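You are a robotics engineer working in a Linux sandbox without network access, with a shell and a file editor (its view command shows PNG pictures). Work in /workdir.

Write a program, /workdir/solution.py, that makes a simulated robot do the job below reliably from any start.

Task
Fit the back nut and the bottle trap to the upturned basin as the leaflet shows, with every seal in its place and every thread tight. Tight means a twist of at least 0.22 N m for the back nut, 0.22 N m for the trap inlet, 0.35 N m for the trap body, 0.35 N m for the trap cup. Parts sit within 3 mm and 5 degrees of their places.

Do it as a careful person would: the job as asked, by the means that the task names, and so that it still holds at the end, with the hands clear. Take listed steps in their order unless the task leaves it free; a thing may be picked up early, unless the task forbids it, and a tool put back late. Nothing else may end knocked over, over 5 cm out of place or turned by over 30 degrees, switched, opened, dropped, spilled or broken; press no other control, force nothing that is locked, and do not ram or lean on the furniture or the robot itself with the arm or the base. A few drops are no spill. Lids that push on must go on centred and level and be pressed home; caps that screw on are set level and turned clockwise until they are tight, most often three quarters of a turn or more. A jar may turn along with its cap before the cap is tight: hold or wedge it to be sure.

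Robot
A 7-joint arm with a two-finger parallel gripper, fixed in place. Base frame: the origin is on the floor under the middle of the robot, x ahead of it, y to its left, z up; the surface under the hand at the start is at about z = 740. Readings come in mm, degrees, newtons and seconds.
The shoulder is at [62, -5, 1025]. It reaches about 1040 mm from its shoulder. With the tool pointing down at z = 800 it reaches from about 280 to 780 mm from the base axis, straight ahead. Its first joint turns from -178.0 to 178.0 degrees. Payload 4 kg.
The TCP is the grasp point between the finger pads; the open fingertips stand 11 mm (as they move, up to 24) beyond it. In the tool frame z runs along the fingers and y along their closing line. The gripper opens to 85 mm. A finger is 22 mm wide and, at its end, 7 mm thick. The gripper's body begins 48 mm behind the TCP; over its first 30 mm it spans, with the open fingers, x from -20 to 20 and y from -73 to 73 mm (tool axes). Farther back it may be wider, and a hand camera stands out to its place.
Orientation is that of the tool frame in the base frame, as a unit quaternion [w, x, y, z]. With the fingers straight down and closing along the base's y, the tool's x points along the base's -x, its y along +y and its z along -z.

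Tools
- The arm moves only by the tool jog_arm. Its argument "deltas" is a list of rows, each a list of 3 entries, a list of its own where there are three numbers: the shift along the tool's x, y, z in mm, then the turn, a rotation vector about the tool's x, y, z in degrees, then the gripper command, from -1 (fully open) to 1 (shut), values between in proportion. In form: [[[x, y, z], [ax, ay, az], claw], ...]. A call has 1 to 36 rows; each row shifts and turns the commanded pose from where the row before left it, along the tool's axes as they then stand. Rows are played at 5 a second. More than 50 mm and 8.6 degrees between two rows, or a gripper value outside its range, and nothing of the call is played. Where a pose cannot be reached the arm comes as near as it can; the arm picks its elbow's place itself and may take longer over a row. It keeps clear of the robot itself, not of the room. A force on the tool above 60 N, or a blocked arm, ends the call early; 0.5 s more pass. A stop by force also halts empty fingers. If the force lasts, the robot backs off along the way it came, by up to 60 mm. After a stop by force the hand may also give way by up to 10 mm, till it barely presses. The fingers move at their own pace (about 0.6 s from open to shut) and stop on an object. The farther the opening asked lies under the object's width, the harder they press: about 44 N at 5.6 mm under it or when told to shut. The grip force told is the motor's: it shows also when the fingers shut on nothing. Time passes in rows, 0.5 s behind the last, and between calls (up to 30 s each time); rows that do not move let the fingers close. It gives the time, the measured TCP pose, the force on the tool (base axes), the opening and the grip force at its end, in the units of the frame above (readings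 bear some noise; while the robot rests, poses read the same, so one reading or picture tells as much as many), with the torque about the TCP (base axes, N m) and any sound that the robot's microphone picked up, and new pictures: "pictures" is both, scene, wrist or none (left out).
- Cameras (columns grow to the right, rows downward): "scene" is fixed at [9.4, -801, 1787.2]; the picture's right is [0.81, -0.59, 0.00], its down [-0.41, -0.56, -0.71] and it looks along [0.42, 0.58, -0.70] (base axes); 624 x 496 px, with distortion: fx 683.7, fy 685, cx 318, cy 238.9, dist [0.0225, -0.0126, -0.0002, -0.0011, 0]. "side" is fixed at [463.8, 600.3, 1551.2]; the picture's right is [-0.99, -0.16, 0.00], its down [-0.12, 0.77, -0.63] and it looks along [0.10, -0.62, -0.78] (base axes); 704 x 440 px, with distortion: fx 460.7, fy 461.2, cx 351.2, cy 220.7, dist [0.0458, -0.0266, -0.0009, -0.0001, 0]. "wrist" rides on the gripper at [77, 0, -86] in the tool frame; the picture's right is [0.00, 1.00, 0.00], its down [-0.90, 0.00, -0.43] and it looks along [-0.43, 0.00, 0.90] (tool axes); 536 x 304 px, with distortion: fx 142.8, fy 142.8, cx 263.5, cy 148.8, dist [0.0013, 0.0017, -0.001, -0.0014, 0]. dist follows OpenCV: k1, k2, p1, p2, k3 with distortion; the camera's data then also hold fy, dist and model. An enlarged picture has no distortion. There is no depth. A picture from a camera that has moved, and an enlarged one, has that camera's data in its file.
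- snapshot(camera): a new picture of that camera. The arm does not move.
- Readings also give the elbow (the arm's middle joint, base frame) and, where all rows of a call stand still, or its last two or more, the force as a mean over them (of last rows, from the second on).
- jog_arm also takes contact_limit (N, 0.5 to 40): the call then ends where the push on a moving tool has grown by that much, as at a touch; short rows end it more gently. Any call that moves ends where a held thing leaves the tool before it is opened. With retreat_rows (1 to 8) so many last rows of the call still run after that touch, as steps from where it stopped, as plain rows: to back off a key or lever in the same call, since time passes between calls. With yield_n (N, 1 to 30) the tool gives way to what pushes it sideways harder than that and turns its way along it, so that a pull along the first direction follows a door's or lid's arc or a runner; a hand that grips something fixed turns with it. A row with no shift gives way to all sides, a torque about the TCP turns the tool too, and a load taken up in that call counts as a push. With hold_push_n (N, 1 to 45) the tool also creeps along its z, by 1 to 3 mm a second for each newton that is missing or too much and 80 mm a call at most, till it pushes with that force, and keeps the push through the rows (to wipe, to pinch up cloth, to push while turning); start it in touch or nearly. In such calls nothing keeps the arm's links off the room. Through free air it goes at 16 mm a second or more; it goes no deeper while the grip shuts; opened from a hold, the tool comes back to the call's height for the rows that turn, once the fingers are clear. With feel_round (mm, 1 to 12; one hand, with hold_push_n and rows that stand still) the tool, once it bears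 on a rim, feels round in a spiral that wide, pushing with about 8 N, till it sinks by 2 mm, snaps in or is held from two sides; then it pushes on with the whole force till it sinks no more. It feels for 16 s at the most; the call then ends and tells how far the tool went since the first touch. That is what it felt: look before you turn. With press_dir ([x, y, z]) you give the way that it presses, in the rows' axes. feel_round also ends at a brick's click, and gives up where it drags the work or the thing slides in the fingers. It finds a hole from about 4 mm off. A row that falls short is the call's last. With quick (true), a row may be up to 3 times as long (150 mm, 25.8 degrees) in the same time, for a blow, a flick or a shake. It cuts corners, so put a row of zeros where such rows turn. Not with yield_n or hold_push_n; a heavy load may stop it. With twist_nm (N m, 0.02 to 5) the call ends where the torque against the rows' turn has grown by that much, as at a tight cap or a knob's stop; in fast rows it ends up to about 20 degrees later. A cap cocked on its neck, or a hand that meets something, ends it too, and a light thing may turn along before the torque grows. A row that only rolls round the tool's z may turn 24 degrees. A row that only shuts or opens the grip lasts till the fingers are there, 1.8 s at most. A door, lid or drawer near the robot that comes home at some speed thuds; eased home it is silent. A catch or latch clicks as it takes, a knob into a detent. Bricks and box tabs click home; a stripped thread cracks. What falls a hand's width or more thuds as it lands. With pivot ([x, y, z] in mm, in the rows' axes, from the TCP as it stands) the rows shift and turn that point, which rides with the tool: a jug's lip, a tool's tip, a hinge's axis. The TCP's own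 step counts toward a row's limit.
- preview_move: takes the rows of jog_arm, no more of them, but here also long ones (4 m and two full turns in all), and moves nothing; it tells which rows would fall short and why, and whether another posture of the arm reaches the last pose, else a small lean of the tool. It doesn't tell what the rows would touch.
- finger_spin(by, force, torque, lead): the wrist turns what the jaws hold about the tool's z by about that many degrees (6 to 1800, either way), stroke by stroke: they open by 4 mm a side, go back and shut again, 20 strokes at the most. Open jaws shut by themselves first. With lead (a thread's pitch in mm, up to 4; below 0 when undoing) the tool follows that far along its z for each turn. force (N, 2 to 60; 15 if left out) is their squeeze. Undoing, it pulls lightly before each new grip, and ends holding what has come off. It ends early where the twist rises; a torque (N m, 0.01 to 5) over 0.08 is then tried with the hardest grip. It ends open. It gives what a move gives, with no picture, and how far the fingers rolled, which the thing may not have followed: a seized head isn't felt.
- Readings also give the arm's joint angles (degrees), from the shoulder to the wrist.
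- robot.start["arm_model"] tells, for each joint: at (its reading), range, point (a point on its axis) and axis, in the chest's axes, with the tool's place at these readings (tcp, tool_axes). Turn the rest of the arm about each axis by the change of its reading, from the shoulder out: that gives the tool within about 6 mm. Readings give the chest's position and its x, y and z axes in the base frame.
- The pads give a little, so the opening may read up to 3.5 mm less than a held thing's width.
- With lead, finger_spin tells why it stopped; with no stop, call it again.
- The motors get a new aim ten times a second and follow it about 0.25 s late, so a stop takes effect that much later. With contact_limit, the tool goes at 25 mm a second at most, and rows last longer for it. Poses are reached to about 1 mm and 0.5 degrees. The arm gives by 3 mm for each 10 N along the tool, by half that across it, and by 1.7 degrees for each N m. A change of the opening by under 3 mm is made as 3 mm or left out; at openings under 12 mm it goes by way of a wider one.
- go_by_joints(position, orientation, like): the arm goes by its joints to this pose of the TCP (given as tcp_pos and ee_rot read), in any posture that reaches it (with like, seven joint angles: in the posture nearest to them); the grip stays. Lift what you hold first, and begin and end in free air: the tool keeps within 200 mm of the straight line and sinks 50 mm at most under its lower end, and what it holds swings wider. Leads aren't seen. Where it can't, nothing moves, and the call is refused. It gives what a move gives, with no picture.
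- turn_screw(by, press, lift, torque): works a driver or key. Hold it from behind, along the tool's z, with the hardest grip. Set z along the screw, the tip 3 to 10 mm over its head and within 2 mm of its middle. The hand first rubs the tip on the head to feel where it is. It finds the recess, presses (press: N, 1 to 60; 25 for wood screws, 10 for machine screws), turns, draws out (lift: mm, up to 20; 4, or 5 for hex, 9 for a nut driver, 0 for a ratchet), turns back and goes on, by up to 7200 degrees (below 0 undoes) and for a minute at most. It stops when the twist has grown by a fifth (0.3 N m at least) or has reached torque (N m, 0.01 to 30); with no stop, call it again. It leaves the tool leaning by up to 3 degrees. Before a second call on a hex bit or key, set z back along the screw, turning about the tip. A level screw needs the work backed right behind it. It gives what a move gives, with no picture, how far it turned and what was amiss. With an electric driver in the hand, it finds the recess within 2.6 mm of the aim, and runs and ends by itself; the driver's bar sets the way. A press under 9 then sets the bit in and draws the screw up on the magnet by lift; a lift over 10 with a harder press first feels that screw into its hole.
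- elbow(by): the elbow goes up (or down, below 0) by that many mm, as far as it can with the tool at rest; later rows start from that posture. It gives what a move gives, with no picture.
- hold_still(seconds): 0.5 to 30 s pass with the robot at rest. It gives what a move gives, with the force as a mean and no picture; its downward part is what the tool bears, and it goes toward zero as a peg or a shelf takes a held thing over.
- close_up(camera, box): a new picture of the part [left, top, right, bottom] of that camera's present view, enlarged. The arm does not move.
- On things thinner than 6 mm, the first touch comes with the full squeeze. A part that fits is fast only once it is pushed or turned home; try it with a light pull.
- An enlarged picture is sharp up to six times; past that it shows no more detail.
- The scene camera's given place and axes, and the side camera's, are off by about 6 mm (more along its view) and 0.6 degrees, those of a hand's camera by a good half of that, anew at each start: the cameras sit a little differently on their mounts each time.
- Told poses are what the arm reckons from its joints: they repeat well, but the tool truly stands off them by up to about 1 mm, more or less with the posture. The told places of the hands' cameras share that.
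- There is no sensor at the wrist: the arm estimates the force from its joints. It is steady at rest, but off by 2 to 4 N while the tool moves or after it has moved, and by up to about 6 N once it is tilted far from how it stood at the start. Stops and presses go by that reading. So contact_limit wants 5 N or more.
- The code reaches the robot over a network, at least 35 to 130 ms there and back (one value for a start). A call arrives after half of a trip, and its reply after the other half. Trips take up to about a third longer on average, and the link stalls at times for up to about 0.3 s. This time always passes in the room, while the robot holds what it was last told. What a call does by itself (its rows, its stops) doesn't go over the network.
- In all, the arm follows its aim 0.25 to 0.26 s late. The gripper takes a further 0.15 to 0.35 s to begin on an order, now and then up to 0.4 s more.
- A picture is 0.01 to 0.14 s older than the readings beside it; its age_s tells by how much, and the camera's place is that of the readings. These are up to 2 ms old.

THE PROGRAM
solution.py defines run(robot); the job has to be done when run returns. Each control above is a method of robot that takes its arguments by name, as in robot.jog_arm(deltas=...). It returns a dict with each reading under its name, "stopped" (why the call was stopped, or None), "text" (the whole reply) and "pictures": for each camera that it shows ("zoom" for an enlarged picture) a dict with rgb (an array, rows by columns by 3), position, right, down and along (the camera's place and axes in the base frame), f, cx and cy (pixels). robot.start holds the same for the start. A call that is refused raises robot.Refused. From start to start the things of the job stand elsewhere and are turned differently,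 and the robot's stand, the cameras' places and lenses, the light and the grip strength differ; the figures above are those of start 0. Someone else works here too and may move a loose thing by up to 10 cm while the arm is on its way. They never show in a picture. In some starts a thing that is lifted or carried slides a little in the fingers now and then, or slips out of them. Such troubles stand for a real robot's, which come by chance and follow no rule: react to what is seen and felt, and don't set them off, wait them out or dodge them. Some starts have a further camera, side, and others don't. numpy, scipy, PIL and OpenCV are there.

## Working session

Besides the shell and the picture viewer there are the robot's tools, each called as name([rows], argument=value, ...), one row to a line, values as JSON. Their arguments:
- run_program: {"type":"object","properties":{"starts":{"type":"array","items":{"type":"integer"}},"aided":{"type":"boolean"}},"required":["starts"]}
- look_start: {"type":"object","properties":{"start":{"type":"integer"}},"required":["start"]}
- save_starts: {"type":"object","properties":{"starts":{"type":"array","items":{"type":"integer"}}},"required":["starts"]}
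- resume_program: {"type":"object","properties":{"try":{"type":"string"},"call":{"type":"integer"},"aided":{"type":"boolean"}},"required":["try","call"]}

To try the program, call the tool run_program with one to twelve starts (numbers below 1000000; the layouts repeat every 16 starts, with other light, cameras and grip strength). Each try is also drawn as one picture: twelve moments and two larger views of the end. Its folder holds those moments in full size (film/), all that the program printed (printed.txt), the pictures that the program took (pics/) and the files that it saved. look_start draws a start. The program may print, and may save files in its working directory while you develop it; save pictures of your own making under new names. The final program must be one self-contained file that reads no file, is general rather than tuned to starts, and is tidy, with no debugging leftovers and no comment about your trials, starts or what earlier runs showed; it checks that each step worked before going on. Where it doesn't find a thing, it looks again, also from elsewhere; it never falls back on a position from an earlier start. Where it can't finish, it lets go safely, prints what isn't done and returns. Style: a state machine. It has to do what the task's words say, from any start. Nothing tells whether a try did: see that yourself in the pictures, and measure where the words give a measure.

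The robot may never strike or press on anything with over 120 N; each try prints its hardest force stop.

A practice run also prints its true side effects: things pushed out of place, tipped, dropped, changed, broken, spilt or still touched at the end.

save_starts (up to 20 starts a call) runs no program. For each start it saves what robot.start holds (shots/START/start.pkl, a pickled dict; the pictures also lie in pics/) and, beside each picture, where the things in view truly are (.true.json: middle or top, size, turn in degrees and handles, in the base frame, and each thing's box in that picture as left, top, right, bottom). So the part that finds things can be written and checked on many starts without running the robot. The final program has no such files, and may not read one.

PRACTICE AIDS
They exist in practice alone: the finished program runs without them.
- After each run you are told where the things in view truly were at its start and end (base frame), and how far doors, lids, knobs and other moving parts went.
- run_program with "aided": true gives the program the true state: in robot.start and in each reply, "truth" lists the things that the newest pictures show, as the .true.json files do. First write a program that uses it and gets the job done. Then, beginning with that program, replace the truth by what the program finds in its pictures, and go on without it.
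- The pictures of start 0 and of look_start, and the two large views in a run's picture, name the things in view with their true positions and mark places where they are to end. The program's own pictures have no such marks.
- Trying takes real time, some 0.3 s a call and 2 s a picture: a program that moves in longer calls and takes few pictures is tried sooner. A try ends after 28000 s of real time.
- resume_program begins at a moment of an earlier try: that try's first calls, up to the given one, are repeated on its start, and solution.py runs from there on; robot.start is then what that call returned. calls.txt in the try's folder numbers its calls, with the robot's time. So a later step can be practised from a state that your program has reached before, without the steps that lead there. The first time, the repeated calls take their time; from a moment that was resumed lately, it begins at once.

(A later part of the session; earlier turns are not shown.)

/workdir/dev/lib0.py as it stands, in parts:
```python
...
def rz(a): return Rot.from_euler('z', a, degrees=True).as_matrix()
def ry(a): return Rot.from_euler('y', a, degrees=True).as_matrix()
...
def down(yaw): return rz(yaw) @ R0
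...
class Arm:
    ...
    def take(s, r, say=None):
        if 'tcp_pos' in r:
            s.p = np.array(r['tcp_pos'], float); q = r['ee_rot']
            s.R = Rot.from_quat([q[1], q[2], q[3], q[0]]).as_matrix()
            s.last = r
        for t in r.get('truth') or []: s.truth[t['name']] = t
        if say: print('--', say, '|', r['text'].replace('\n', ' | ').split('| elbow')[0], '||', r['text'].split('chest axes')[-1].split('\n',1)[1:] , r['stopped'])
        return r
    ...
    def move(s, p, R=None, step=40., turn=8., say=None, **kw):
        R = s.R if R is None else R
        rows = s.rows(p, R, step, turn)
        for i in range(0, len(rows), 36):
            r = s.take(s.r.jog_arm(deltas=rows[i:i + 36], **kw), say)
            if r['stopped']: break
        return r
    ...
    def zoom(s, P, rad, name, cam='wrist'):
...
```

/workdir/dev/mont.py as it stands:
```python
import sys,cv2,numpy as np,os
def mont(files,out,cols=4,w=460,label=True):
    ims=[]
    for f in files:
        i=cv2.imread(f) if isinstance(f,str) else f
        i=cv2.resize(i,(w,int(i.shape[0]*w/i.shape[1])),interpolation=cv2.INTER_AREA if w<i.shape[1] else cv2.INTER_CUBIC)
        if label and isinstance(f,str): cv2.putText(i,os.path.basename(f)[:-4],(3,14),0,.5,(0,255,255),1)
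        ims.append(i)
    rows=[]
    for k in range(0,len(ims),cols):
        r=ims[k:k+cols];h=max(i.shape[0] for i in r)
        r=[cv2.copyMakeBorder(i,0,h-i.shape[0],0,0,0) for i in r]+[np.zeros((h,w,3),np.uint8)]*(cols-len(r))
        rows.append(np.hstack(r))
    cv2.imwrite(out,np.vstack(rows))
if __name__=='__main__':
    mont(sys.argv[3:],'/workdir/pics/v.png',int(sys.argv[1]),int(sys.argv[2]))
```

View /workdir/pics/v.png

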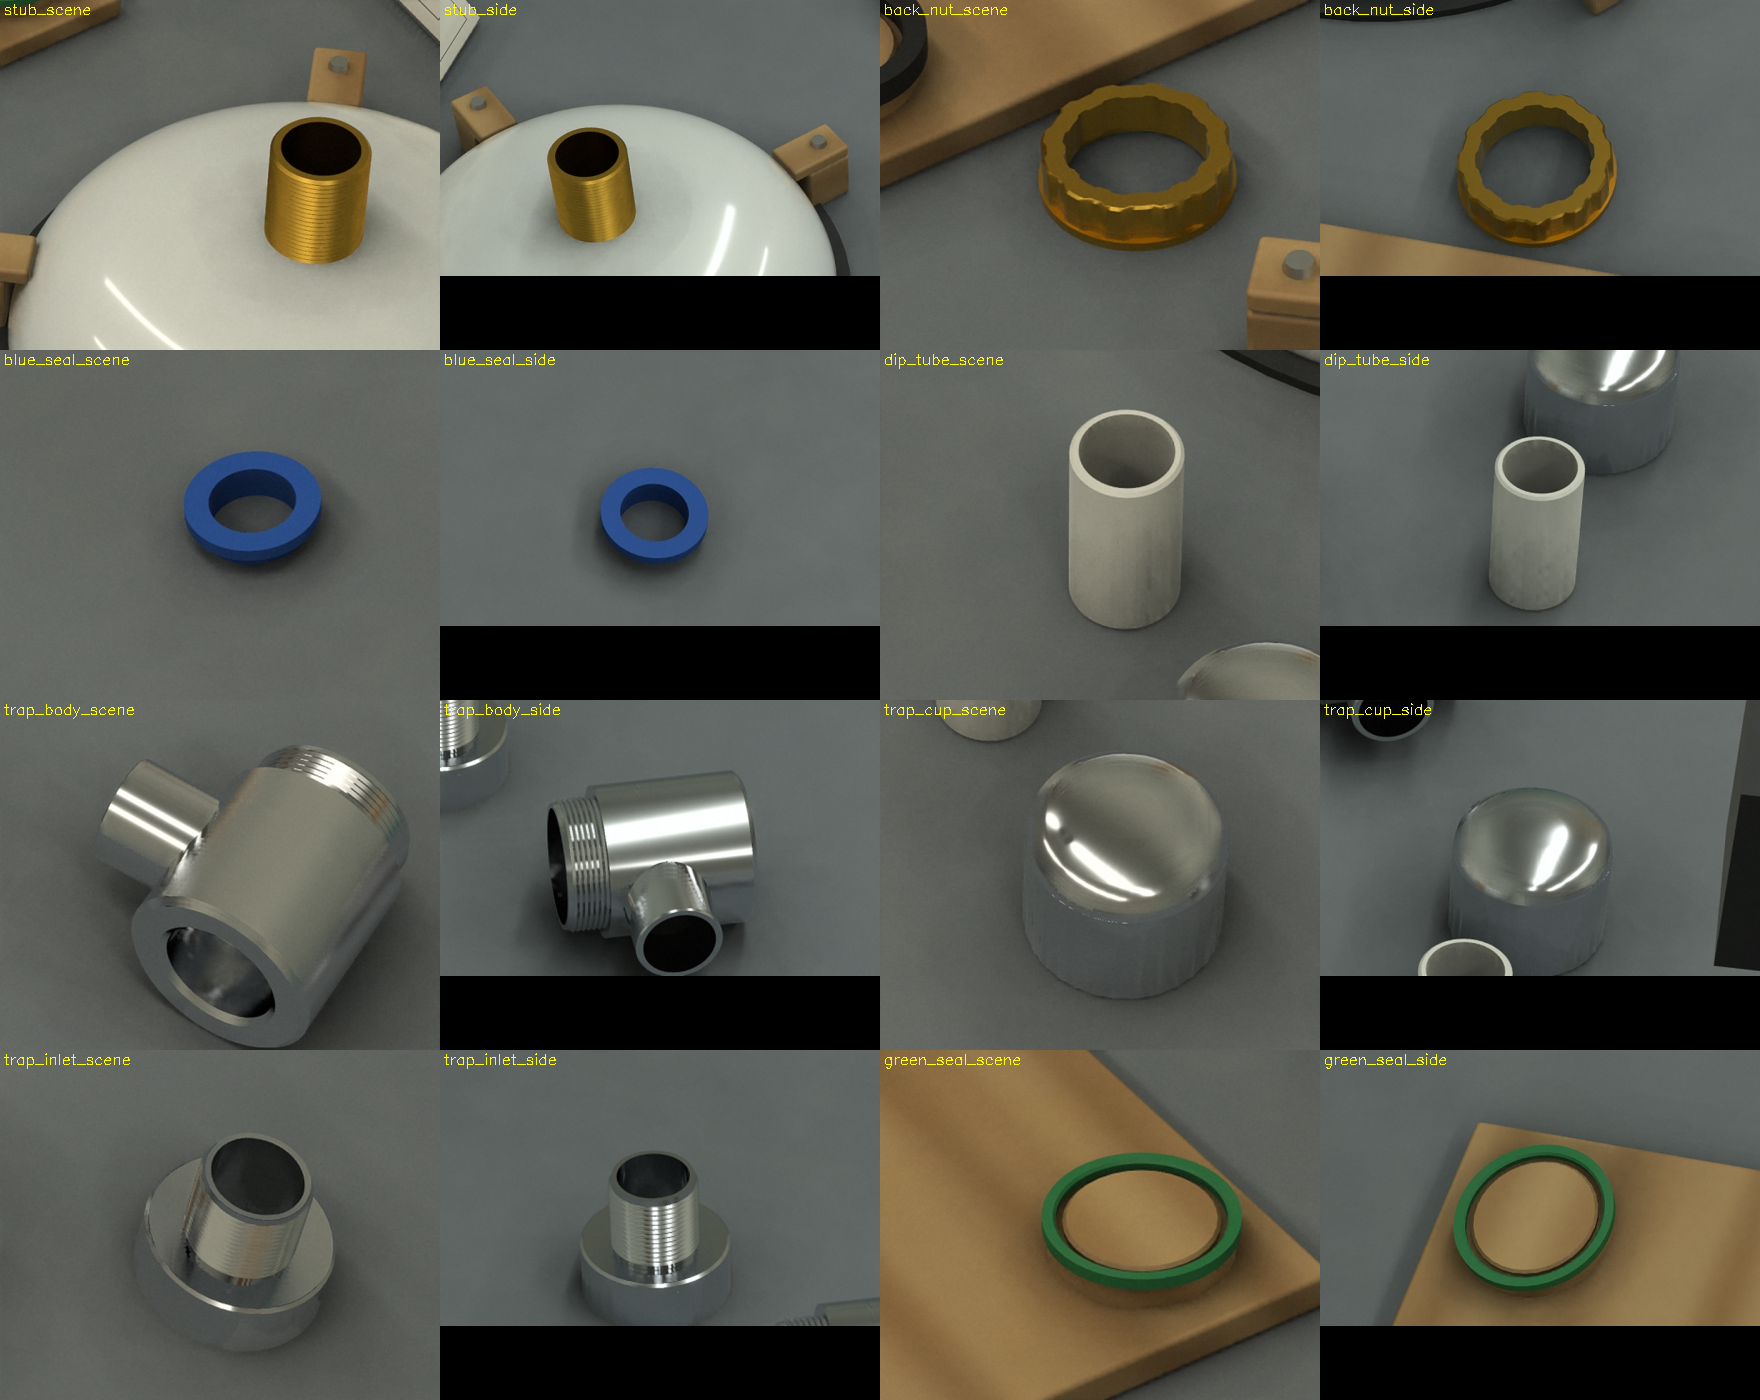

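```bash
cd /workdir/runs/003_start0 && python3 ../../dev/mont.py 4 440 stub_a.png stub_b.png back_nut_[to]*.png blue_seal_[to]*.png dip_tube_[to]*.png trap_cup_[to]*.png trap_body_[to]*.png red_seal_[to]*.png thick*_[to][ob]*.png white_washer_[to]*.png green_seal_[to]*.png
```

```text
(no output)
```

View /workdir/pics/v.png

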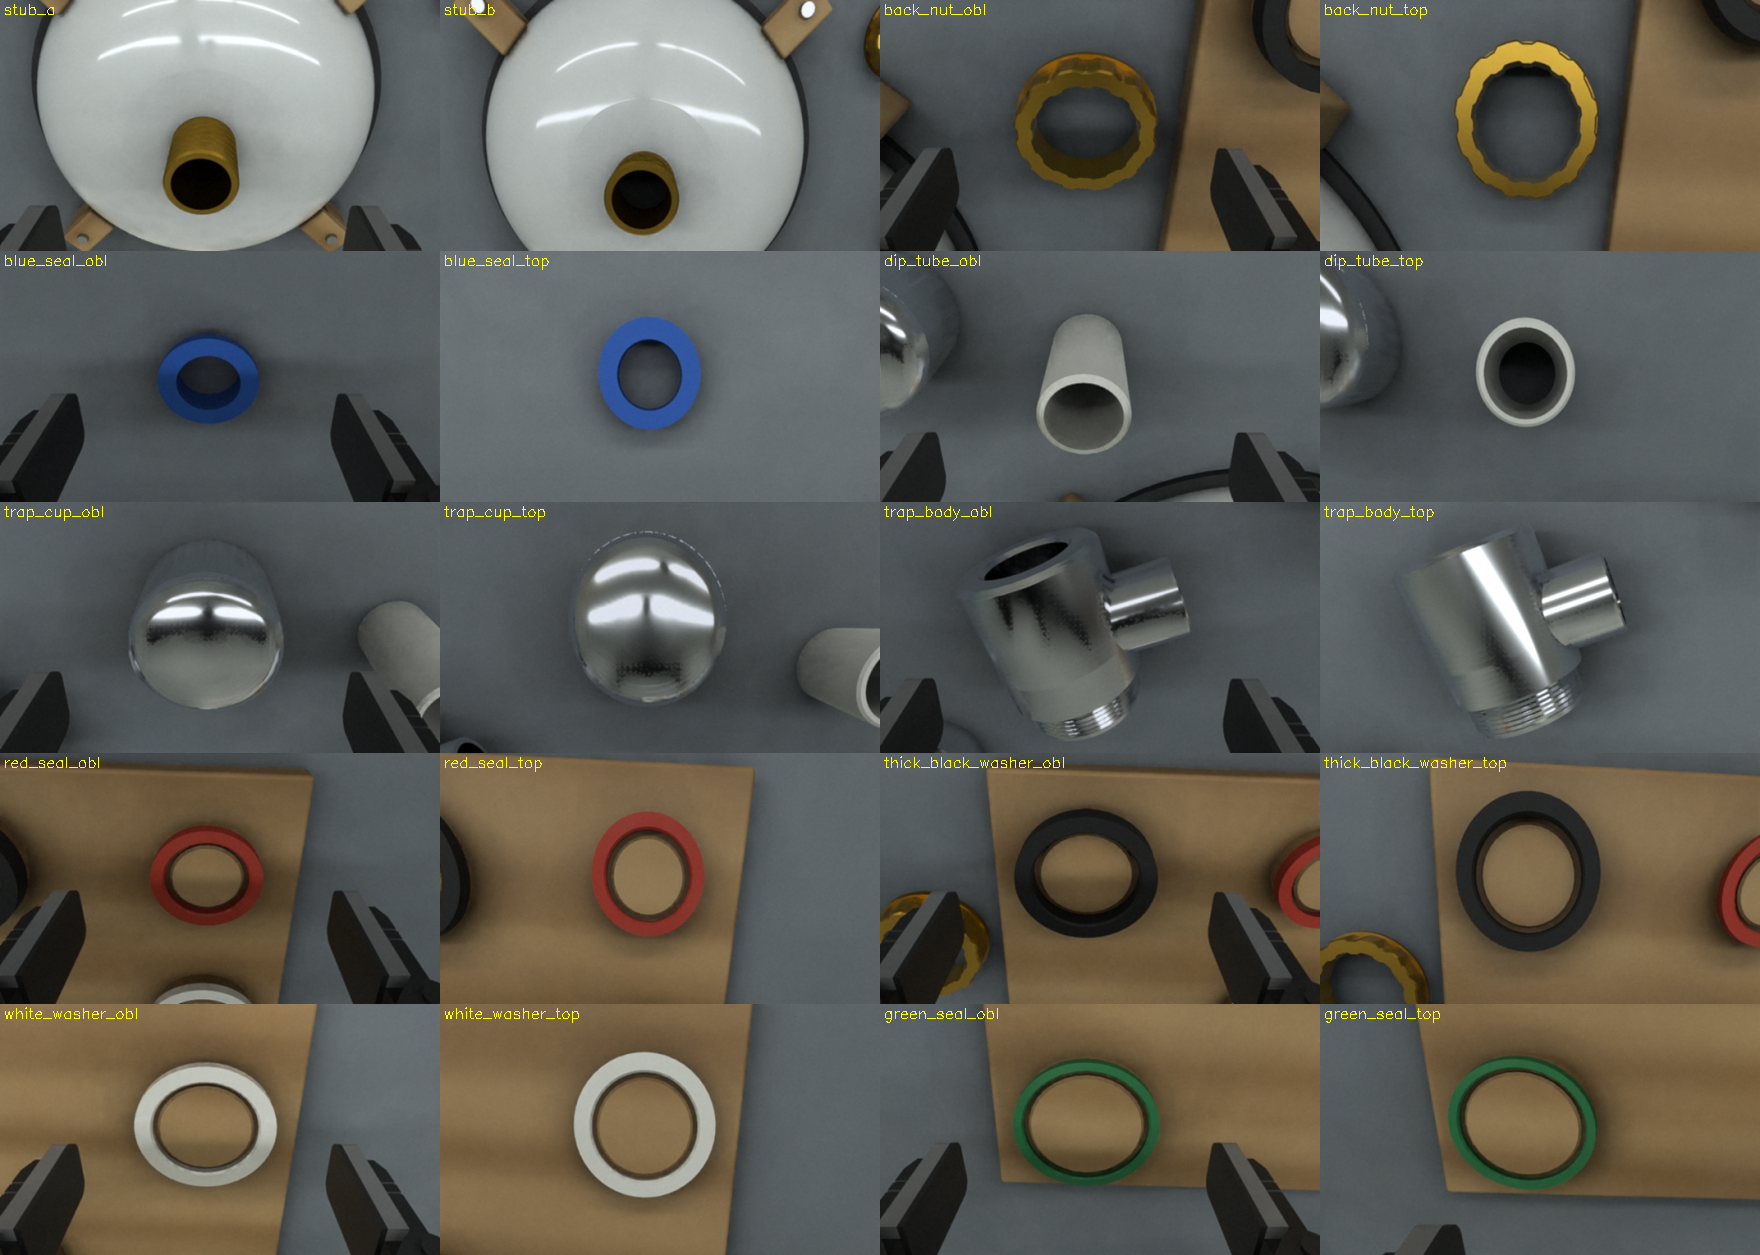

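```bash
cd /workdir && cat > dev/t1.py <<'EOF'
import pickle,json,glob,numpy as np,cv2
np.set_printoptions(precision=1,suppress=True,linewidth=170)
for s in range(16):
    d=pickle.load(open(f'shots/{s}/start.pkl','rb'))
    m=d['arm_model']
    print(s,'tcp',d['tcp_pos'],d['ee_rot'],'q',d['joint angles'],'chest',d['chest position'],np.array(d['chest axes'])[0]*100,'sh',m['point'][0],m['point'][1])
    for c,p in d['pictures'].items(): print('    ',c,p['position'],p['along']*100,p['f'],p['cx'],p['cy'],p['rgb'].shape,np.array(p.get('dist',[]))*100, p['rgb'].mean((0,1)))
EOF
python3 dev/t1.py
```

```text
0 tcp [394.5, 235.7, 1123.7] [0.0, 0.0, 1.0, 0.0] q [27.1, 13.5, -10.6, 76.9, 2.4, 89.8, 142.6] chest [-0.2, -0.0, 1024.8] [100.   0.   0.] sh [60.0, 0.0, -128.4] [62.4, -4.8, 0.0]
     scene [   9.4 -801.  1787.2] [ 42.2  57.7 -69.9] 683.7 318.0 238.9 (496, 624, 3) [ 2.2 -1.3 -0.  -0.1  0. ] [102.9 103.9  92.8]
     wrist [ 317.1  235.3 1210.4] [ 43.   -0.2 -90.3] 142.8 263.5 148.8 (304, 536, 3) [ 0.1  0.2 -0.1 -0.1  0. ] [85.8 91.8 86.9]
     side [ 463.8  600.3 1551.2] [  9.8 -62.4 -77.6] 460.7 351.2 220.7 (440, 704, 3) [ 4.6 -2.7 -0.1 -0.   0. ] [100.9 104.8  95.8]
1 tcp [399.4, -290.8, 1097.8] [0.0, -0.001, 1.0, 0.0] q [-25.0, 18.8, 23.3, 75.3, -7.3, 87.4, -132.4] chest [0.1, -0.1, 1024.8] [100.   0.   0.] sh [60.0, 0.0, -128.4] [57.7, -4.9, 0.0]
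     scene [-100.1  868.3 1626.6] [ 42.8 -70.1 -57. ] 683.7 318.0 238.9 (496, 624, 3) [ 2.2 -1.3 -0.  -0.1  0. ] [92.6 96.6 92.7]
     wrist [ 323.4 -290.8 1184.2] [ 43.    0.1 -90.3] 142.8 263.5 148.8 (304, 536, 3) [ 0.1  0.2 -0.1 -0.1  0. ] [71.8 79.2 78. ]
     side [ 265.4 -952.8 1448.8] [ 27.5  77.3 -57.2] 561.2 351.2 220.7 (440, 704, 3) [ 4.6 -2.7 -0.1 -0.   0. ] [ 94. 100.  97.]
2 tcp [333.5, 258.0, 1097.2] [0.0, -0.001, 1.0, 0.0] q [37.8, 8.9, -6.4, 87.3, 1.0, 83.8, 135.9] chest [0.1, -0.0, 1024.8] [100.   0.   0.] sh [60.0, 0.0, -128.4] [63.3, -4.2, 0.0]
     scene [ 108.9 -651.8 1375. ] [ 42.4  71.6 -55.5] 576.9 318.0 238.9 (496, 624, 3) [ 2.2 -1.3 -0.  -0.1  0. ] [96.3 93.3 80.4]
     wrist [ 256.4  258.5 1183.8] [ 43.    0.  -90.3] 142.8 263.5 148.8 (304, 536, 3) [ 0.1  0.2 -0.1 -0.1  0. ] [80.7 82.2 71. ]
     side [ 346.5  652.  1374.7] [ 16.1 -77.7 -60.9] 454.0 351.2 220.7 (440, 704, 3) [ 4.6 -2.7 -0.1 -0.   0. ] [93.7 94.  86.2]
3 tcp [459.9, -11.7, 1053.0] [0.001, 0.0, 1.0, 0.0] q [125.1, -43.9, 81.1, 92.0, 43.5, 94.7, 137.0] chest [-0.1, 0.2, 1024.8] [100.   0.   0.] sh [60.0, 0.0, -128.4] [64.4, 3.1, 0.0]
     scene [ 325.6  528.2 1591.7] [ 26.7 -55.4 -78.8] 537.7 318.0 238.9 (496, 624, 3) [ 2.2 -1.3 -0.  -0.1  0. ] [ 98.  101.4 103.1]
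     wrist [ 383.4  -12.2 1139.4] [ 43.2  -0.  -90.2] 142.8 263.5 148.8 (304, 536, 3) [ 0.1  0.2 -0.1 -0.1  0. ] [71.1 76.7 78.4]
     side [ 155.7 -945.3 2200.3] [ 24.6  52.3 -81.6] 578.4 351.2 220.7 (440, 704, 3) [ 4.6 -2.7 -0.1 -0.   0. ] [ 98.7 102.4 100.4]
4 tcp [455.3, -63.9, 1127.6] [0.0, -0.002, 1.0, 0.0] q [6.9, 11.9, 21.3, 78.7, -4.3, 90.3, -165.9] chest [-0.1, 0.1, 1024.9] [100.   0.   0.] sh [60.0, 0.0, -128.4] [60.6, -5.3, 0.0]
     scene [ 248.9  561.4 1551.1] [ 27.8 -63.5 -72.1] 542.7 318.0 238.9 (496, 624, 3) [ 2.2 -1.3 -0.  -0.1  0. ] [ 90.8  96.1 100.5]
     wrist [ 379.7  -64.4 1214. ] [ 43.    0.1 -90.3] 142.8 263.5 148.8 (304, 536, 3) [ 0.1  0.2 -0.1 -0.1  0. ] [75.  79.9 79.2]
     side [ 229.8 -665.2 1624. ] [ 33.6  55.3 -76.3] 450.7 351.2 220.7 (440, 704, 3) [ 4.6 -2.7 -0.1 -0.   0. ] [ 98.3 102.1 103.2]
5 tcp [237.0, -292.1, 1131.9] [-0.001, 0.0, 1.0, 0.001] q [-56.5, 3.7, 2.7, 86.9, -0.1, 89.5, -120.8] chest [0.0, -0.1, 1024.8] [100.   0.   0.] sh [60.0, 0.0, -128.4] [55.5, -3.0, 0.0]
     scene [ 217.6 -921.3 1461.6] [ 27.6  73.  -62.5] 586.2 318.0 238.9 (496, 624, 3) [ 2.2 -1.3 -0.  -0.1  0. ] [86.8 90.2 89.2]
     wrist [ 161.1 -291.5 1218. ] [ 42.8   0.1 -90.4] 142.8 263.5 148.8 (304, 536, 3) [ 0.1  0.2 -0.1 -0.1  0. ] [76.  84.5 84.1]
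     side [  10.   792.4 1653.8] [ 36.5 -70.3 -61. ] 578.4 351.2 220.7 (440, 704, 3) [ 4.6 -2.7 -0.1 -0.   0. ] [88.9 92.6 91.6]
6 tcp [470.6, 271.5, 1035.2] [0.0, 0.0, 1.0, 0.0] q [22.6, 27.1, -17.6, 74.4, 8.1, 79.7, 140.1] chest [-0.1, 0.1, 1024.6] [100.   0.   0.] sh [60.0, 0.0, -128.4] [62.1, -5.0, 0.0]
     scene [ 396.  -667.9 1628.4] [ 19.2  53.8 -82.1] 523.0 318.0 238.9 (496, 624, 3) [ 2.2 -1.3 -0.  -0.1  0. ] [100.6  99.4  96.2]
     wrist [ 393.   271.9 1122. ] [ 43.    0.1 -90.3] 142.8 263.5 148.8 (304, 536, 3) [ 0.1  0.2 -0.1 -0.1  0. ] [80.9 81.2 76.1]
     side [-184.5 -941.3 2139.3] [ 43.9  50.1 -74.6] 578.4 351.2 220.7 (440, 704, 3) [ 4.6 -2.7 -0.1 -0.   0. ] [96.6 99.1 95.2]
7 tcp [442.2, -125.8, 1070.7] [0.0, 0.0, 1.0, 0.0] q [12.6, 14.3, 40.5, 88.4, -9.3, 80.8, -151.4] chest [0.0, -0.2, 1024.8] [100.   0.   0.] sh [60.0, 0.0, -128.4] [61.2, -5.2, 0.0]
     scene [  15.9 -650.4 1522.1] [ 48.8  55.4 -67.5] 559.3 318.0 238.9 (496, 624, 3) [ 2.2 -1.3 -0.  -0.1  0. ] [116.8 122.5 119.5]
     wrist [ 365.7 -125.3 1157. ] [ 42.9  -0.  -90.3] 142.8 263.5 148.8 (304, 536, 3) [ 0.1  0.2 -0.1 -0.1  0. ] [ 93.4 104.5 104.7]
     side [ 132.3  555.3 1522. ] [ 32.2 -64.2 -69.6] 457.8 351.2 220.7 (440, 704, 3) [ 4.6 -2.7 -0.1 -0.   0. ] [108.4 120.  117.2]
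8 tcp [446.8, -309.6, 1062.7] [0.0, -0.002, 1.0, -0.001] q [-26.7, 26.0, 20.3, 70.7, -8.7, 84.6, -134.0] chest [-0.1, -0.0, 1024.8] [100.   0.   0.] sh [60.0, 0.0, -128.4] [57.6, -4.8, 0.0]
     scene [ 230.4  531.3 1731.3] [ 32.3 -44.5 -83.5] 516.1 318.0 238.9 (496, 624, 3) [ 2.2 -1.3 -0.  -0.1  0. ] [95.6 98.3 97.9]
     wrist [ 369.8 -308.9 1149.1] [ 43.   -0.1 -90.3] 142.8 263.5 148.8 (304, 536, 3) [ 0.1  0.2 -0.1 -0.1  0. ] [81.1 90.2 91.4]
     side [ -59.4 1042.8 2216.1] [ 34.7 -56.1 -75.1] 578.4 351.2 220.7 (440, 704, 3) [ 4.6 -2.7 -0.1 -0.   0. ] [114.7 115.7 108.6]
9 tcp [458.9, -25.2, 1034.7] [-0.001, 0.001, 1.0, 0.001] q [125.3, -51.7, 74.8, 94.6, 49.9, 98.9, 131.4] chest [0.0, -0.0, 1024.9] [100.   0.   0.] sh [60.0, 0.0, -128.4] [64.4, 3.1, 0.0]
     scene [ 150.7 -682.8 1491.4] [ 50.9  56.7 -64.8] 631.9 318.0 238.9 (496, 624, 3) [ 2.2 -1.3 -0.  -0.1  0. ] [103.  105.1 102.3]
     wrist [ 382.6  -24.6 1121.3] [ 43.    0.2 -90.3] 142.8 263.5 148.8 (304, 536, 3) [ 0.1  0.2 -0.1 -0.1  0. ] [76.7 82.3 81.1]
     side [ 459.9  561.4 1491. ] [ 10.  -68.8 -71.9] 446.6 351.2 220.7 (440, 704, 3) [ 4.6 -2.7 -0.1 -0.   0. ] [101.6 102.9  98.8]
10 tcp [235.3, -293.6, 1112.4] [0.0, 0.0, 1.0, 0.0] q [-59.1, 3.8, 0.3, 90.3, 0.0, 85.8, -120.6] chest [0.1, 0.2, 1024.8] [100.   0.   0.] sh [60.0, 0.0, -128.4] [55.4, -2.8, 0.0]
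     scene [ -14.6  498.  1430.8] [ 54. -59. -60.] 565.3 318.0 238.9 (496, 624, 3) [ 2.2 -1.3 -0.  -0.1  0. ] [125.1 135.7 133.4]
     wrist [ 157.7 -293.6 1198.9] [ 43.1  -0.1 -90.2] 142.8 263.5 148.8 (304, 536, 3) [ 0.1  0.2 -0.1 -0.1  0. ] [ 91.9 101.7  97.8]
     side [ 198.  -676.4 1635.9] [ 32.4  57.9 -74.8] 509.2 351.2 220.7 (440, 704, 3) [ 4.6 -2.7 -0.1 -0.   0. ] [121.1 130.  128.8]
11 tcp [479.7, -255.8, 1028.5] [0.001, -0.001, 1.0, -0.001] q [-14.2, 26.9, 28.2, 77.0, -12.6, 79.0, -137.7] chest [-0.1, 0.1, 1024.7] [100.   0.   0.] sh [60.0, 0.0, -128.4] [58.7, -5.2, 0.0]
     scene [ 296.6  692.1 1391.4] [ 19.4 -80.7 -55.9] 586.7 318.0 238.9 (496, 624, 3) [ 2.2 -1.3 -0.  -0.1  0. ] [109.2 104.4  92.4]
     wrist [ 402.6 -257.  1114.8] [ 43.1  -0.2 -90.2] 142.8 263.5 148.8 (304, 536, 3) [ 0.1  0.2 -0.1 -0.1  0. ] [122.5 121.5 110. ]
     side [-381.6 1092.  1749. ] [ 52.4 -68.3 -50.8] 578.4 351.2 220.7 (440, 704, 3) [ 4.6 -2.7 -0.1 -0.   0. ] [108.7 111.2  98.2]
12 tcp [439.9, -133.9, 1128.4] [0.0, -0.001, 1.0, 0.0] q [3.9, 12.6, 31.1, 78.4, -6.5, 90.7, -153.4] chest [0.1, 0.1, 1024.7] [100.   0.   0.] sh [60.0, 0.0, -128.4] [60.4, -5.4, 0.0]
     scene [ -89.9 -861.2 1871.5] [ 45.4  51.7 -72.6] 683.7 318.0 238.9 (496, 624, 3) [ 2.2 -1.3 -0.  -0.1  0. ] [107.9 105.5  96.4]
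     wrist [ 363.4 -133.8 1214.7] [ 43.1   0.1 -90.2] 142.8 263.5 148.8 (304, 536, 3) [ 0.1  0.2 -0.1 -0.1  0. ] [88.1 90.5 84.5]
     side [  59.3  600.5 1405.7] [ 43.1 -69.6 -57.5] 495.1 351.2 220.7 (440, 704, 3) [ 4.6 -2.7 -0.1 -0.   0. ] [104.1 103.5  95.5]
13 tcp [420.4, 185.9, 1121.2] [0.0, 0.0, 1.0, 0.0] q [-0.6, 16.1, -38.6, 77.4, 10.0, 89.9, 143.2] chest [0.1, -0.3, 1024.8] [100.   0.   0.] sh [60.0, 0.0, -128.4] [59.9, -5.4, 0.0]
     scene [  27.3 -607.8 1378.8] [ 55.4  64.5 -52.6] 527.6 318.0 238.9 (496, 624, 3) [ 2.2 -1.3 -0.  -0.1  0. ] [91.  95.  92.2]
     wrist [ 343.6  186.6 1207.5] [ 43.1  -0.3 -90.2] 142.8 263.5 148.8 (304, 536, 3) [ 0.1  0.2 -0.1 -0.1  0. ] [82.3 87.1 82.7]
     side [ -343.4 -1022.1  1901.3] [ 55.   59.4 -58.7] 578.4 351.2 220.7 (440, 704, 3) [ 4.6 -2.7 -0.1 -0.   0. ] [100.8 106.4 102.4]
14 tcp [326.1, -324.0, 1036.9] [0.0, -0.001, 1.0, 0.0] q [-50.3, 16.0, 0.7, 89.3, -0.2, 74.7, -128.9] chest [-0.2, -0.1, 1024.7] [100.   0.   0.] sh [60.0, 0.0, -128.4] [55.9, -3.4, 0.0]
     scene [  90.4  414.5 1730.5] [ 42.4 -31.1 -85.1] 517.1 318.0 238.9 (496, 624, 3) [ 2.2 -1.3 -0.  -0.1  0. ] [104.8 104.3  98.3]
     wrist [ 248.8 -325.  1122.9] [ 43.    0.  -90.3] 142.8 263.5 148.8 (304, 536, 3) [ 0.1  0.2 -0.1 -0.1  0. ] [86.2 92.9 87.7]
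     side [  43.1 -741.9 2025.7] [ 37.7  47.2 -79.7] 578.4 351.2 220.7 (440, 704, 3) [ 4.6 -2.7 -0.1 -0.   0. ] [112.7 113.2 104.8]
15 tcp [502.2, -117.2, 1028.8] [0.0, 0.0, 1.0, -0.001] q [13.0, 24.3, 42.4, 84.2, -16.4, 77.8, -149.6] chest [0.1, -0.2, 1024.9] [100.   0.   0.] sh [60.0, 0.0, -128.4] [61.2, -5.2, 0.0]
     scene [  92.4  948.2 1643.9] [ 39.6 -68.6 -61. ] 683.7 318.0 238.9 (496, 624, 3) [ 2.2 -1.3 -0.  -0.1  0. ] [90.3 98.9 94.7]
     wrist [ 426.  -116.7 1115.2] [ 43.1  -0.1 -90.2] 142.8 263.5 148.8 (304, 536, 3) [ 0.1  0.2 -0.1 -0.1  0. ] [91.5 95.2 91.2]
     side [-273.8 -997.9 1869.8] [ 51.7  62.3 -58.7] 578.4 351.2 220.7 (440, 704, 3) [ 4.6 -2.7 -0.1 -0.   0. ] [108.2 109.9 103.5]
```

```bash
cd /workdir && cat > dev/t2.py <<'EOF'
import pickle,json,glob,numpy as np,cv2
np.set_printoptions(precision=1,suppress=True,linewidth=170)
def ray(p,u,v):
    K=np.array([[p['f'],0,p['cx']],[0,p.get('fy',p['f']),p['cy']],[0,0,1]])
    x,y=cv2.undistortPoints(np.array([[[u,v]]],float),K,np.array(p['dist']))[0,0]
    d=x*p['right']+y*p['down']+p['along'];return d/np.linalg.norm(d)
for s in range(16):
    d=pickle.load(open(f'shots/{s}/start.pkl','rb'))
    A=np.zeros((3,3));b=np.zeros(3)
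    for c in('scene','side'):
        p=d['pictures'][c]
        h=cv2.cvtColor(p['rgb'],cv2.COLOR_RGB2HSV)
        m=((h[...,0]>14)&(h[...,0]<28)&(h[...,1]>170)&(h[...,2]>60)).astype(np.uint8)
        m=cv2.morphologyEx(m,cv2.MORPH_CLOSE,np.ones((3,3)))
        n,l,st,ce=cv2.connectedComponentsWithStats(m)
        best=None
        for k in range(1,n):
            if st[k,4]<40: continue
            x,y,w,hh=st[k,:4]
            ring=h[y+hh//2:y+hh+8,max(0,x-8):x+w+8]
            sc=((ring[...,1]<50)&(ring[...,2]>150)).mean()*st[k,4]
            if best is None or sc>best[0]: best=(sc,x+w/2-.5,y+hh/2-.5)
        r=ray(p,*best[1:]);M=np.eye(3)-np.outer(r,r);A+=M;b+=M@p['position']
    P=np.linalg.solve(A,b);print(s,P,np.hypot(P[0]-60,P[1]).round())
EOF
python3 dev/t2.py
```

```text
0 [725.9 -45.3 819. ] 667.0
1 [ 615.  -101.1  828.9] 564.0
2 [621.3 -35.2 834.2] 562.0
3 [616.3 -59.9 826. ] 560.0
4 [ 615.7 -145.1  814.8] 574.0
5 [ 611.4 -146.4  834. ] 570.0
6 [704.  -76.5 869.3] 649.0
7 [ 617.2 -148.9  829. ] 577.0
8 [687.5 -20.3 788.3] 628.0
9 [719.2 -99.4 823.4] 667.0
10 [618.9 -99.1 826. ] 568.0
11 [ 631.9 -171.   814.6] 597.0
12 [ 612.6 -107.7  818.5] 563.0
13 [ 632.8 -122.8  866.1] 586.0
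14 [620.1 -95.  807.5] 568.0
15 [703.7  -8.4 832.7] 644.0
```

```bash
cd /workdir && cat >> dev/lib0.py <<'EOF'
def quat(R):
    q = Rot.from_matrix(R).as_quat(); return [float(q[3]), float(q[0]), float(q[1]), float(q[2])]
def rerr(Ra, Rb): return Rot.from_matrix(Rb @ Ra.T).as_rotvec(degrees=True)
EOF
cat > dev/e2.py <<'EOF'
def run(robot):
    a = Arm(robot); a.fixed = robot.start['pictures']
    S = np.array([617., -60, 850])
    t=time.time()
    r=robot.go_by_joints(position=[560,-60,1000], orientation=quat(down(-90)), like=[-7,25,0,75,0,80,97])
    a.take(r,'gbj'); print(r['text'])
    for i in range(3):
        a.take(robot.jog_arm(deltas=[[[0,0,0],[0,0,0],-1]]),'zero')
    tgt=np.array([617,-60,900.]); R=down(-90)
    for i in range(4):
        a.move(tgt,R); print('err',a.p-tgt,rerr(R,a.R))
    for i in range(6):
        p=a.p.copy(); a.take(robot.jog_arm(deltas=[[[0.3,0,0],[0,0,0],-1]])); print('step',a.p-p)
    for i in range(6):
        p=a.p.copy(); a.take(robot.jog_arm(deltas=[[[-0.3,0,0],[0,0,0],-1]])); print('step',a.p-p)
    k=0
    for yaw,tilt,h,off in [(-30,0,40,0),(-30,0,30,77),(-90,0,40,0),(-90,0,30,77),(-150,0,40,0),(-150,0,30,77),(-210,0,40,0),(-210,0,30,77),(-270,0,40,0),(-270,0,30,77),(-330,0,40,0),(-330,0,30,77),(-270,0,120,50),(-270,25,40,0),(-270,-25,40,20),(-180,0,120,50),(-180,-25,40,20),(-90,0,120,50),(-90,25,40,0),(-90,-25,40,20)]:
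        R=down(yaw)@ry(tilt)
        tgt=S+[0,0,h]+rz(yaw)@[off,0,0]
        a.move(tgt,R,say='v%d'%k); print('err',a.p-tgt,rerr(R,a.R))
        a.zoom(S,35,'cal%02d'%k); k+=1
    print(robot.preview_move(deltas=[[[0,400,0],[0,0,0],-1]])['text'])
    print(robot.preview_move(deltas=[[[0,-400,0],[0,0,0],-1]]))
    print(time.time()-t)
EOF
cat dev/lib0.py dev/e2.py > solution.py
```

```text
(no output)
```

run_program(starts=[3], aided=true)

```text
start 3: the program ran to its end; ended at 59 s after 62 calls; force stops 0; side effects: none; picture: runs/004_start3/film.png
truly, at the start (base frame, mm): thick black washer middle [518.0, 160.0, 764.0], turned -71.0 degrees; white washer middle [570.0, 284.0, 762.0], turned -71.0 degrees; blue seal middle [765.0, 62.0, 745.0], turned -83.0 degrees; red seal middle [485.0, 255.0, 762.0], turned -71.0 degrees; dip tube middle [698.0, -261.0, 770.0], turned -155.0 degrees; green seal middle [688.0, 220.0, 762.0], turned -71.0 degrees; back nut middle [645.0, 334.0, 759.0], turned -150.0 degrees; trap inlet middle [365.0, -53.0, 763.0], turned 72.0 degrees; trap body middle [468.0, -341.0, 767.0], turned 173.0 degrees; trap cup middle [409.0, -225.0, 764.0], turned 34.0 degrees; seal board middle [586.0, 237.0, 751.0], turned -71.0 degrees
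truly, at the end (base frame, mm): thick black washer middle [518.0, 160.0, 764.0], turned -71.0 degrees; white washer middle [570.0, 284.0, 762.0], turned -71.0 degrees; blue seal middle [765.0, 62.0, 745.0], turned -83.0 degrees; red seal middle [485.0, 255.0, 762.0], turned -71.0 degrees; dip tube middle [698.0, -261.0, 770.0], turned -155.0 degrees; green seal middle [688.0, 220.0, 762.0], turned -71.0 degrees; back nut middle [645.0, 334.0, 759.0], turned -150.0 degrees; trap inlet middle [365.0, -53.0, 763.0], turned 72.0 degrees; trap body middle [468.0, -341.0, 767.0], turned 173.0 degrees; trap cup middle [409.0, -225.0, 764.0], turned 34.0 degrees; leaflet middle [918.0, -66.0, 873.0], turned -88.0 degrees; seal board middle [586.0, 237.0, 751.0], turned -71.0 degrees
ngles: [13.1, 43.7, 14.7, 77.6, 17.1, 61.8, 79.2]  || [] None
err [ 0.2 -1.   0.2] [-0.15 -0.02 -0.08]
would fall short: row 1 (row 1: joint 4 at its end (1 is at the shoulder); short by 237.0 mm and 0.0 degrees; no clear posture reaches the last pose from here)
{'stopped': None, 'text': 'would fall short: row 1 (row 1: joint 4 at its end (1 is at the shoulder); short by 28.0 mm and 0.0 degrees; no clear posture reaches the last pose from here; it does with the tool turned by [0.0, 14.0, -6.0] degrees about the base axes)', 'would fall short': 'row 1 (row 1: joint 4 at its end (1 is at the shoulder); short by 28.0 mm and 0.0 degrees; no clear posture reaches the last pose from here; it does with the tool turned by [0.0, 14.0, -6.0] degrees about the base axes)', 'truth': [{'name': 'thick black washer', 'centre': [518.0, 160.0, 764.0], 'size': [55.0, 55.0, 8.0], 'yaw': -71.0, 'tilt': 0, 'foot_top_z': [760.0, 768.0]}, {'name': 'white washer', 'centre': [570.0, 284.0, 762.0], 'size': [55.0, 55.0, 4.0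], 'yaw': -71.0, 'tilt': 0, 'foot_top_z': [760.0, 764.0]}, {'name': 'blue seal', 'centre': [765.0, 62.0, 745.0], 'size': [38.0, 38.0, 11.0], 'yaw': -83.0, 'tilt': 0, 'foot_top_z': [740.0, 751.0]}, {'name': 'red seal', 'centre': [485.0, 255.0, 762.0], 'size': [43.0, 43.0, 5.0], 'yaw': -71.0, 'tilt': 0, 'foot_top_z': [760.0, 765.0]}, {'name': 'dip tube', 'centre': [698.0, -261.0, 770.0], 'size': [31.0, 31.0, 60.0], 'yaw': -155.0, 'tilt': 0, 'foot_top_z': [740.0, 800.0]}, {'name': 'green seal', 'centre': [688.0, 220.0, 762.0], 'size': [57.0, 57.0, 4.0], 'yaw': -71.0, 'tilt': 0, 'foot_top_z': [760.0, 764.0]}, {'name': 'back nut', 'centre': [645.0, 334.0, 759.0], 'size': [55.0, 55.0, 15.0], 'yaw': -150.0, 'tilt': 0, 'foot_top_z': [752.0, 767.0]}, {'name': 'trap inlet', 'centre': [365.0, -53.0, 763.0], 'size': [52.0, 52.0, 47.0], 'yaw': 72.0, 'tilt': 0, 'foot_top_z': [740.0, 787.0]}, {'name': 'trap body', 'centre': [468.0, -341.0, 767.0], 'size': [77.0, 54.0, 70.0], 'yaw': 173.0, 'tilt': 90, 'foot_top_z': [740.0, 794.0]}, {'name': 'trap cup', 'centre': [409.0, -225.0, 764.0], 'size': [58.0, 58.0, 48.0], 'yaw': 34.0, 'tilt': 0, 'foot_top_z': [740.0, 788.0]}, {'name': 'leaflet', 'centre': [918.0, -66.0, 873.0], 'size': [420.0, 193.0, 265.0], 'yaw': -88.0, 'tilt': 0, 'foot_top_z': [740.0, 1005.0]}, {'name': 'seal board', 'centre': [586.0, 237.0, 751.0], 'size': [180.0, 260.0, 23.0], 'yaw': -71.0, 'tilt': 0, 'foot_top_z': [740.0, 763.0]}], 'pictures': {}}
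46.70529079437256
```

```bash
cd /workdir/runs/004_start3 && cut -c1-330 printed.txt | sed 's/contact_force.*joint angles//' ; python3 ../../dev/mont.py 5 340 cal*.png
```

```text
-- gbj | clock: 6.6 | tcp_pos: [560.1, -59.5, 999.5] | ee_rot: [-0.001, 0.707, 0.707, 0.0] | : [-7.6, 28.6, -1.0, 77.1, 0.4, 74.4, 96.6]  || [] None
clock: 6.6
tcp_pos: [560.1, -59.5, 999.5]
ee_rot: [-0.001, 0.707, 0.707, 0.0]
contact_force: [-1.1, 1.2, -1.9]
moment: [-0.21, -0.26, 0.01]
grip_width: 85.3
grip_force: 0.0
joint angles: [-7.6, 28.6, -1.0, 77.1, 0.4, 74.4, 96.6]
elbow: [259.1, -32.0, 1393.9]
chest position: [-0.1, 0.2, 1024.8]
chest axes: [[1.0, 0.0, 0.0], [0.0, 1.0, 0.0], [0.0, 0.0, 1.0]]
-- zero | clock: 7.3 | tcp_pos: [560.1, -59.5, 999.5] | ee_rot: [0.0, 0.706, 0.708, -0.001] | : [-7.6, 28.6, -1.0, 77.1, 0.5, 74.4, 96.6]  || [] None
-- zero | clock: 8.1 | tcp_pos: [560.1, -59.5, 999.6] | ee_rot: [0.0, 0.706, 0.708, -0.001] | : [-7.6, 28.6, -1.0, 77.1, 0.5, 74.4, 96.6]  || [] None
-- zero | clock: 8.8 | tcp_pos: [560.2, -59.6, 999.6] | ee_rot: [0.0, 0.707, 0.707, -0.001] | : [-7.6, 28.6, -1.0, 77.1, 0.5, 74.4, 96.6]  || [] None
err [ 0.6  0.  -0.2] [-0.    0.16  0.16]
err [ 0.1 -0.4  0.1] [-0.08  0.08  0.16]
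err [-0.6  0.4  0.6] [ 0.24 -0.41 -0.49]
err [ 0.1 -0.4 -0.3] [0.   0.   0.16]
step [-0.2  0.   0. ]
step [-0.3  1.1  0.1]
step [ 0.  -0.1  0.1]
step [-0.1  0.  -0.1]
step [0.1 0.  0. ]
step [0.6 1.4 0.2]
step [-0.1 -0.1 -0.2]
step [-0.6 -1.4 -0.1]
step [0.1 0.1 0.2]
step [ 0.   0.  -0.1]
step [ 0.5 -1.  -0.1]
step [ 0.   0.1 -0.1]
-- v0 | clock: 23.2 | tcp_pos: [616.8, -60.1, 890.3] | ee_rot: [0.001, 0.26, 0.966, 0.001] | : [-15.5, 42.9, -17.2, 74.7, 12.8, 64.3, 147.0]  || [] None
err [-0.2 -0.1  0.3] [ 0.08 -0.14 -0.13]
-- v1 | clock: 24.2 | tcp_pos: [684.1, -98.5, 880.1] | ee_rot: [-0.002, 0.261, 0.965, -0.001] | : [-14.9, 53.4, -14.9, 54.4, 12.6, 73.8, 152.1]  || [] None
err [0.42 0.   0.1 ] [-0.05  0.25 -0.27]
-- v2 | clock: 26.4 | tcp_pos: [616.1, -60.7, 889.4] | ee_rot: [0.0, 0.705, 0.709, -0.001] | : [-7.6, 41.6, -2.4, 75.0, 2.0, 63.5, 95.2]  || [] None
err [-0.9 -0.7 -0.6] [-0.08  0.08  0.32]
-- v3 | clock: 28.1 | tcp_pos: [617.0, -136.7, 880.1] | ee_rot: [0.001, 0.706, 0.708, -0.002] | : [-14.6, 43.9, -1.5, 72.2, 1.4, 63.9, 103.1]  || [] None
err [0.  0.3 0.1] [-0.24  0.08  0.16]
-- v4 | clock: 31.1 | tcp_pos: [617.8, -60.2, 890.3] | ee_rot: [-0.001, 0.966, 0.259, 0.003] | : [0.4, 41.6, 12.5, 75.4, -9.4, 63.8, 43.1]  || [] None
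err [ 0.8 -0.2  0.3] [ 0.2  -0.3   0.02]
-- v5 | clock: 32.1 | tcp_pos: [550.0, -98.5, 880.7] | ee_rot: [0.001, 0.966, 0.258, -0.001] | : [-2.9, 35.2, 13.7, 90.1, -9.4, 55.8, 49.3]  || [] None
err [-0.32  0.    0.7 ] [-0.14  0.08 -0.09]
-- v6 | clock: 34.4 | tcp_pos: [617.0, -59.9, 889.3] | ee_rot: [-0.002, 0.966, -0.258, -0.003] | : [8.3, 43.4, 27.7, 75.4, -20.6, 66.4, -8.7]  || [] None
err [ 0.   0.1 -0.7] [0.31 0.27 0.09]
-- v7 | clock: 35.5 | tcp_pos: [550.0, -20.8, 880.0] | ee_rot: [-0.001, 0.966, -0.259, 0.002] | : [16.0, 35.8, 29.4, 93.0, -20.3, 56.4, -9.9]  || [] None
err [-0.32  0.7   0.  ] [ 0.05 -0.25 -0.02]
-- v8 | clock: 37.9 | tcp_pos: [617.1, -60.7, 889.6] | ee_rot: [-0.002, -0.707, 0.708, -0.001] | : [15.8, 46.4, 42.9, 76.0, -31.5, 69.7, -61.3]  || [] None
err [ 0.1 -0.7 -0.4] [-0.24  0.08 -0.08]
-- v9 | clock: 38.8 | tcp_pos: [617.0, 16.9, 880.0] | ee_rot: [-0.003, -0.707, 0.708, -0.002] | : [24.6, 47.0, 43.8, 77.5, -32.6, 68.3, -68.2]  || [] None
err [ 0.  -0.1  0. ] [-0.4   0.08 -0.08]
-- v10 | clock: 41.0 | tcp_pos: [617.2, -60.0, 889.7] | ee_rot: [0.003, -0.257, 0.966, 0.004] | : [21.4, 50.8, 56.9, 76.6, -42.9, 74.7, -113.7]  || [] None
err [ 0.2  0.  -0.3] [ 0.53 -0.21 -0.2 ]
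-- v11 | clock: 42.0 | tcp_pos: [683.7, -20.8, 879.3] | ee_rot: [-0.004, -0.262, 0.965, 0.0] | : [19.0, 58.5, 54.5, 58.5, -44.3, 81.8, -124.0]  || [] None
err [ 0.02  0.7  -0.7 ] [-0.12  0.44  0.38]
-- v12 | clock: 44.2 | tcp_pos: [616.1, -9.9, 969.9] | ee_rot: [-0.002, 0.707, -0.707, 0.001] | : [21.9, 41.6, 46.5, 69.8, -29.5, 79.9, -68.2]  || [] None
err [-0.9  0.1 -0.1] [ 0.08 -0.24 -0.  ]
-- v13 | clock: 45.6 | tcp_pos: [617.5, -60.2, 890.4] | ee_rot: [-0.152, -0.689, 0.692, -0.153] | : [34.7, 53.0, 55.9, 78.0, -18.6, 63.5, -76.2]  || [] None
err [ 0.5 -0.2  0.4] [ 0.09 -0.13 -0.22]
-- v14 | clock: 47.8 | tcp_pos: [617.1, -39.7, 889.9] | ee_rot: [-0.15, 0.691, -0.691, -0.152] | : [-1.4, 48.5, 31.2, 72.0, -45.5, 81.2, -50.1]  || [] None
err [ 0.1  0.3 -0.1] [-0.35  0.16  0.04]
-- v15 | clock: 50.8 | tcp_pos: [566.3, -60.6, 970.6] | ee_rot: [-0.001, 1.0, 0.002, 0.002] | : [6.5, 31.2, 22.4, 80.1, -12.2, 70.9, 17.2]  || [] None
err [-0.7 -0.6  0.6] [ 0.11 -0.23  0.23]
-- v16 | clock: 52.2 | tcp_pos: [597.5, -60.3, 890.2] | ee_rot: [0.0, 0.976, -0.002, -0.219] | : [1.2, 60.5, 20.7, 42.3, -12.6, 104.1, 12.8]  || [] None
err [ 0.5 -0.3  0.2] [-0.05  0.29 -0.22]
-- v17 | clock: 55.1 | tcp_pos: [616.0, -109.8, 969.2] | ee_rot: [-0.001, 0.705, 0.709, 0.001] | : [-11.4, 38.5, -0.1, 65.4, 0.0, 76.2, 101.6]  || [] None
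err [-1.   0.2 -0.8] [0.16 0.   0.32]
-- v18 | clock: 56.5 | tcp_pos: [617.7, -60.4, 890.1] | ee_rot: [-0.152, 0.693, 0.688, 0.155] | : [-23.6, 47.4, -8.9, 69.8, -18.5, 71.4, 113.9]  || [] None
err [ 0.7 -0.4  0.1] [ 0.07 -0.15 -0.45]
-- v19 | clock: 58.5 | tcp_pos: [617.2, -81.0, 890.2] | ee_rot: [0.154, 0.691, 0.69, -0.154] | : [13.1, 43.7, 14.7, 77.6, 17.1, 61.8, 79.2]  || [] None
err [ 0.2 -1.   0.2] [-0.15 -0.02 -0.08]
would fall short: row 1 (row 1: joint 4 at its end (1 is at the shoulder); short by 237.0 mm and 0.0 degrees; no clear posture reaches the last pose from here)
{'stopped': None, 'text': 'would fall short: row 1 (row 1: joint 4 at its end (1 is at the shoulder); short by 28.0 mm and 0.0 degrees; no clear posture reaches the last pose from here; it does with the tool turned by [0.0, 14.0, -6.0] degrees about the base axes)', 'would fall short': 'row 1 (row 1: joint 4 at its end (1 is at 
46.70529079437256
```

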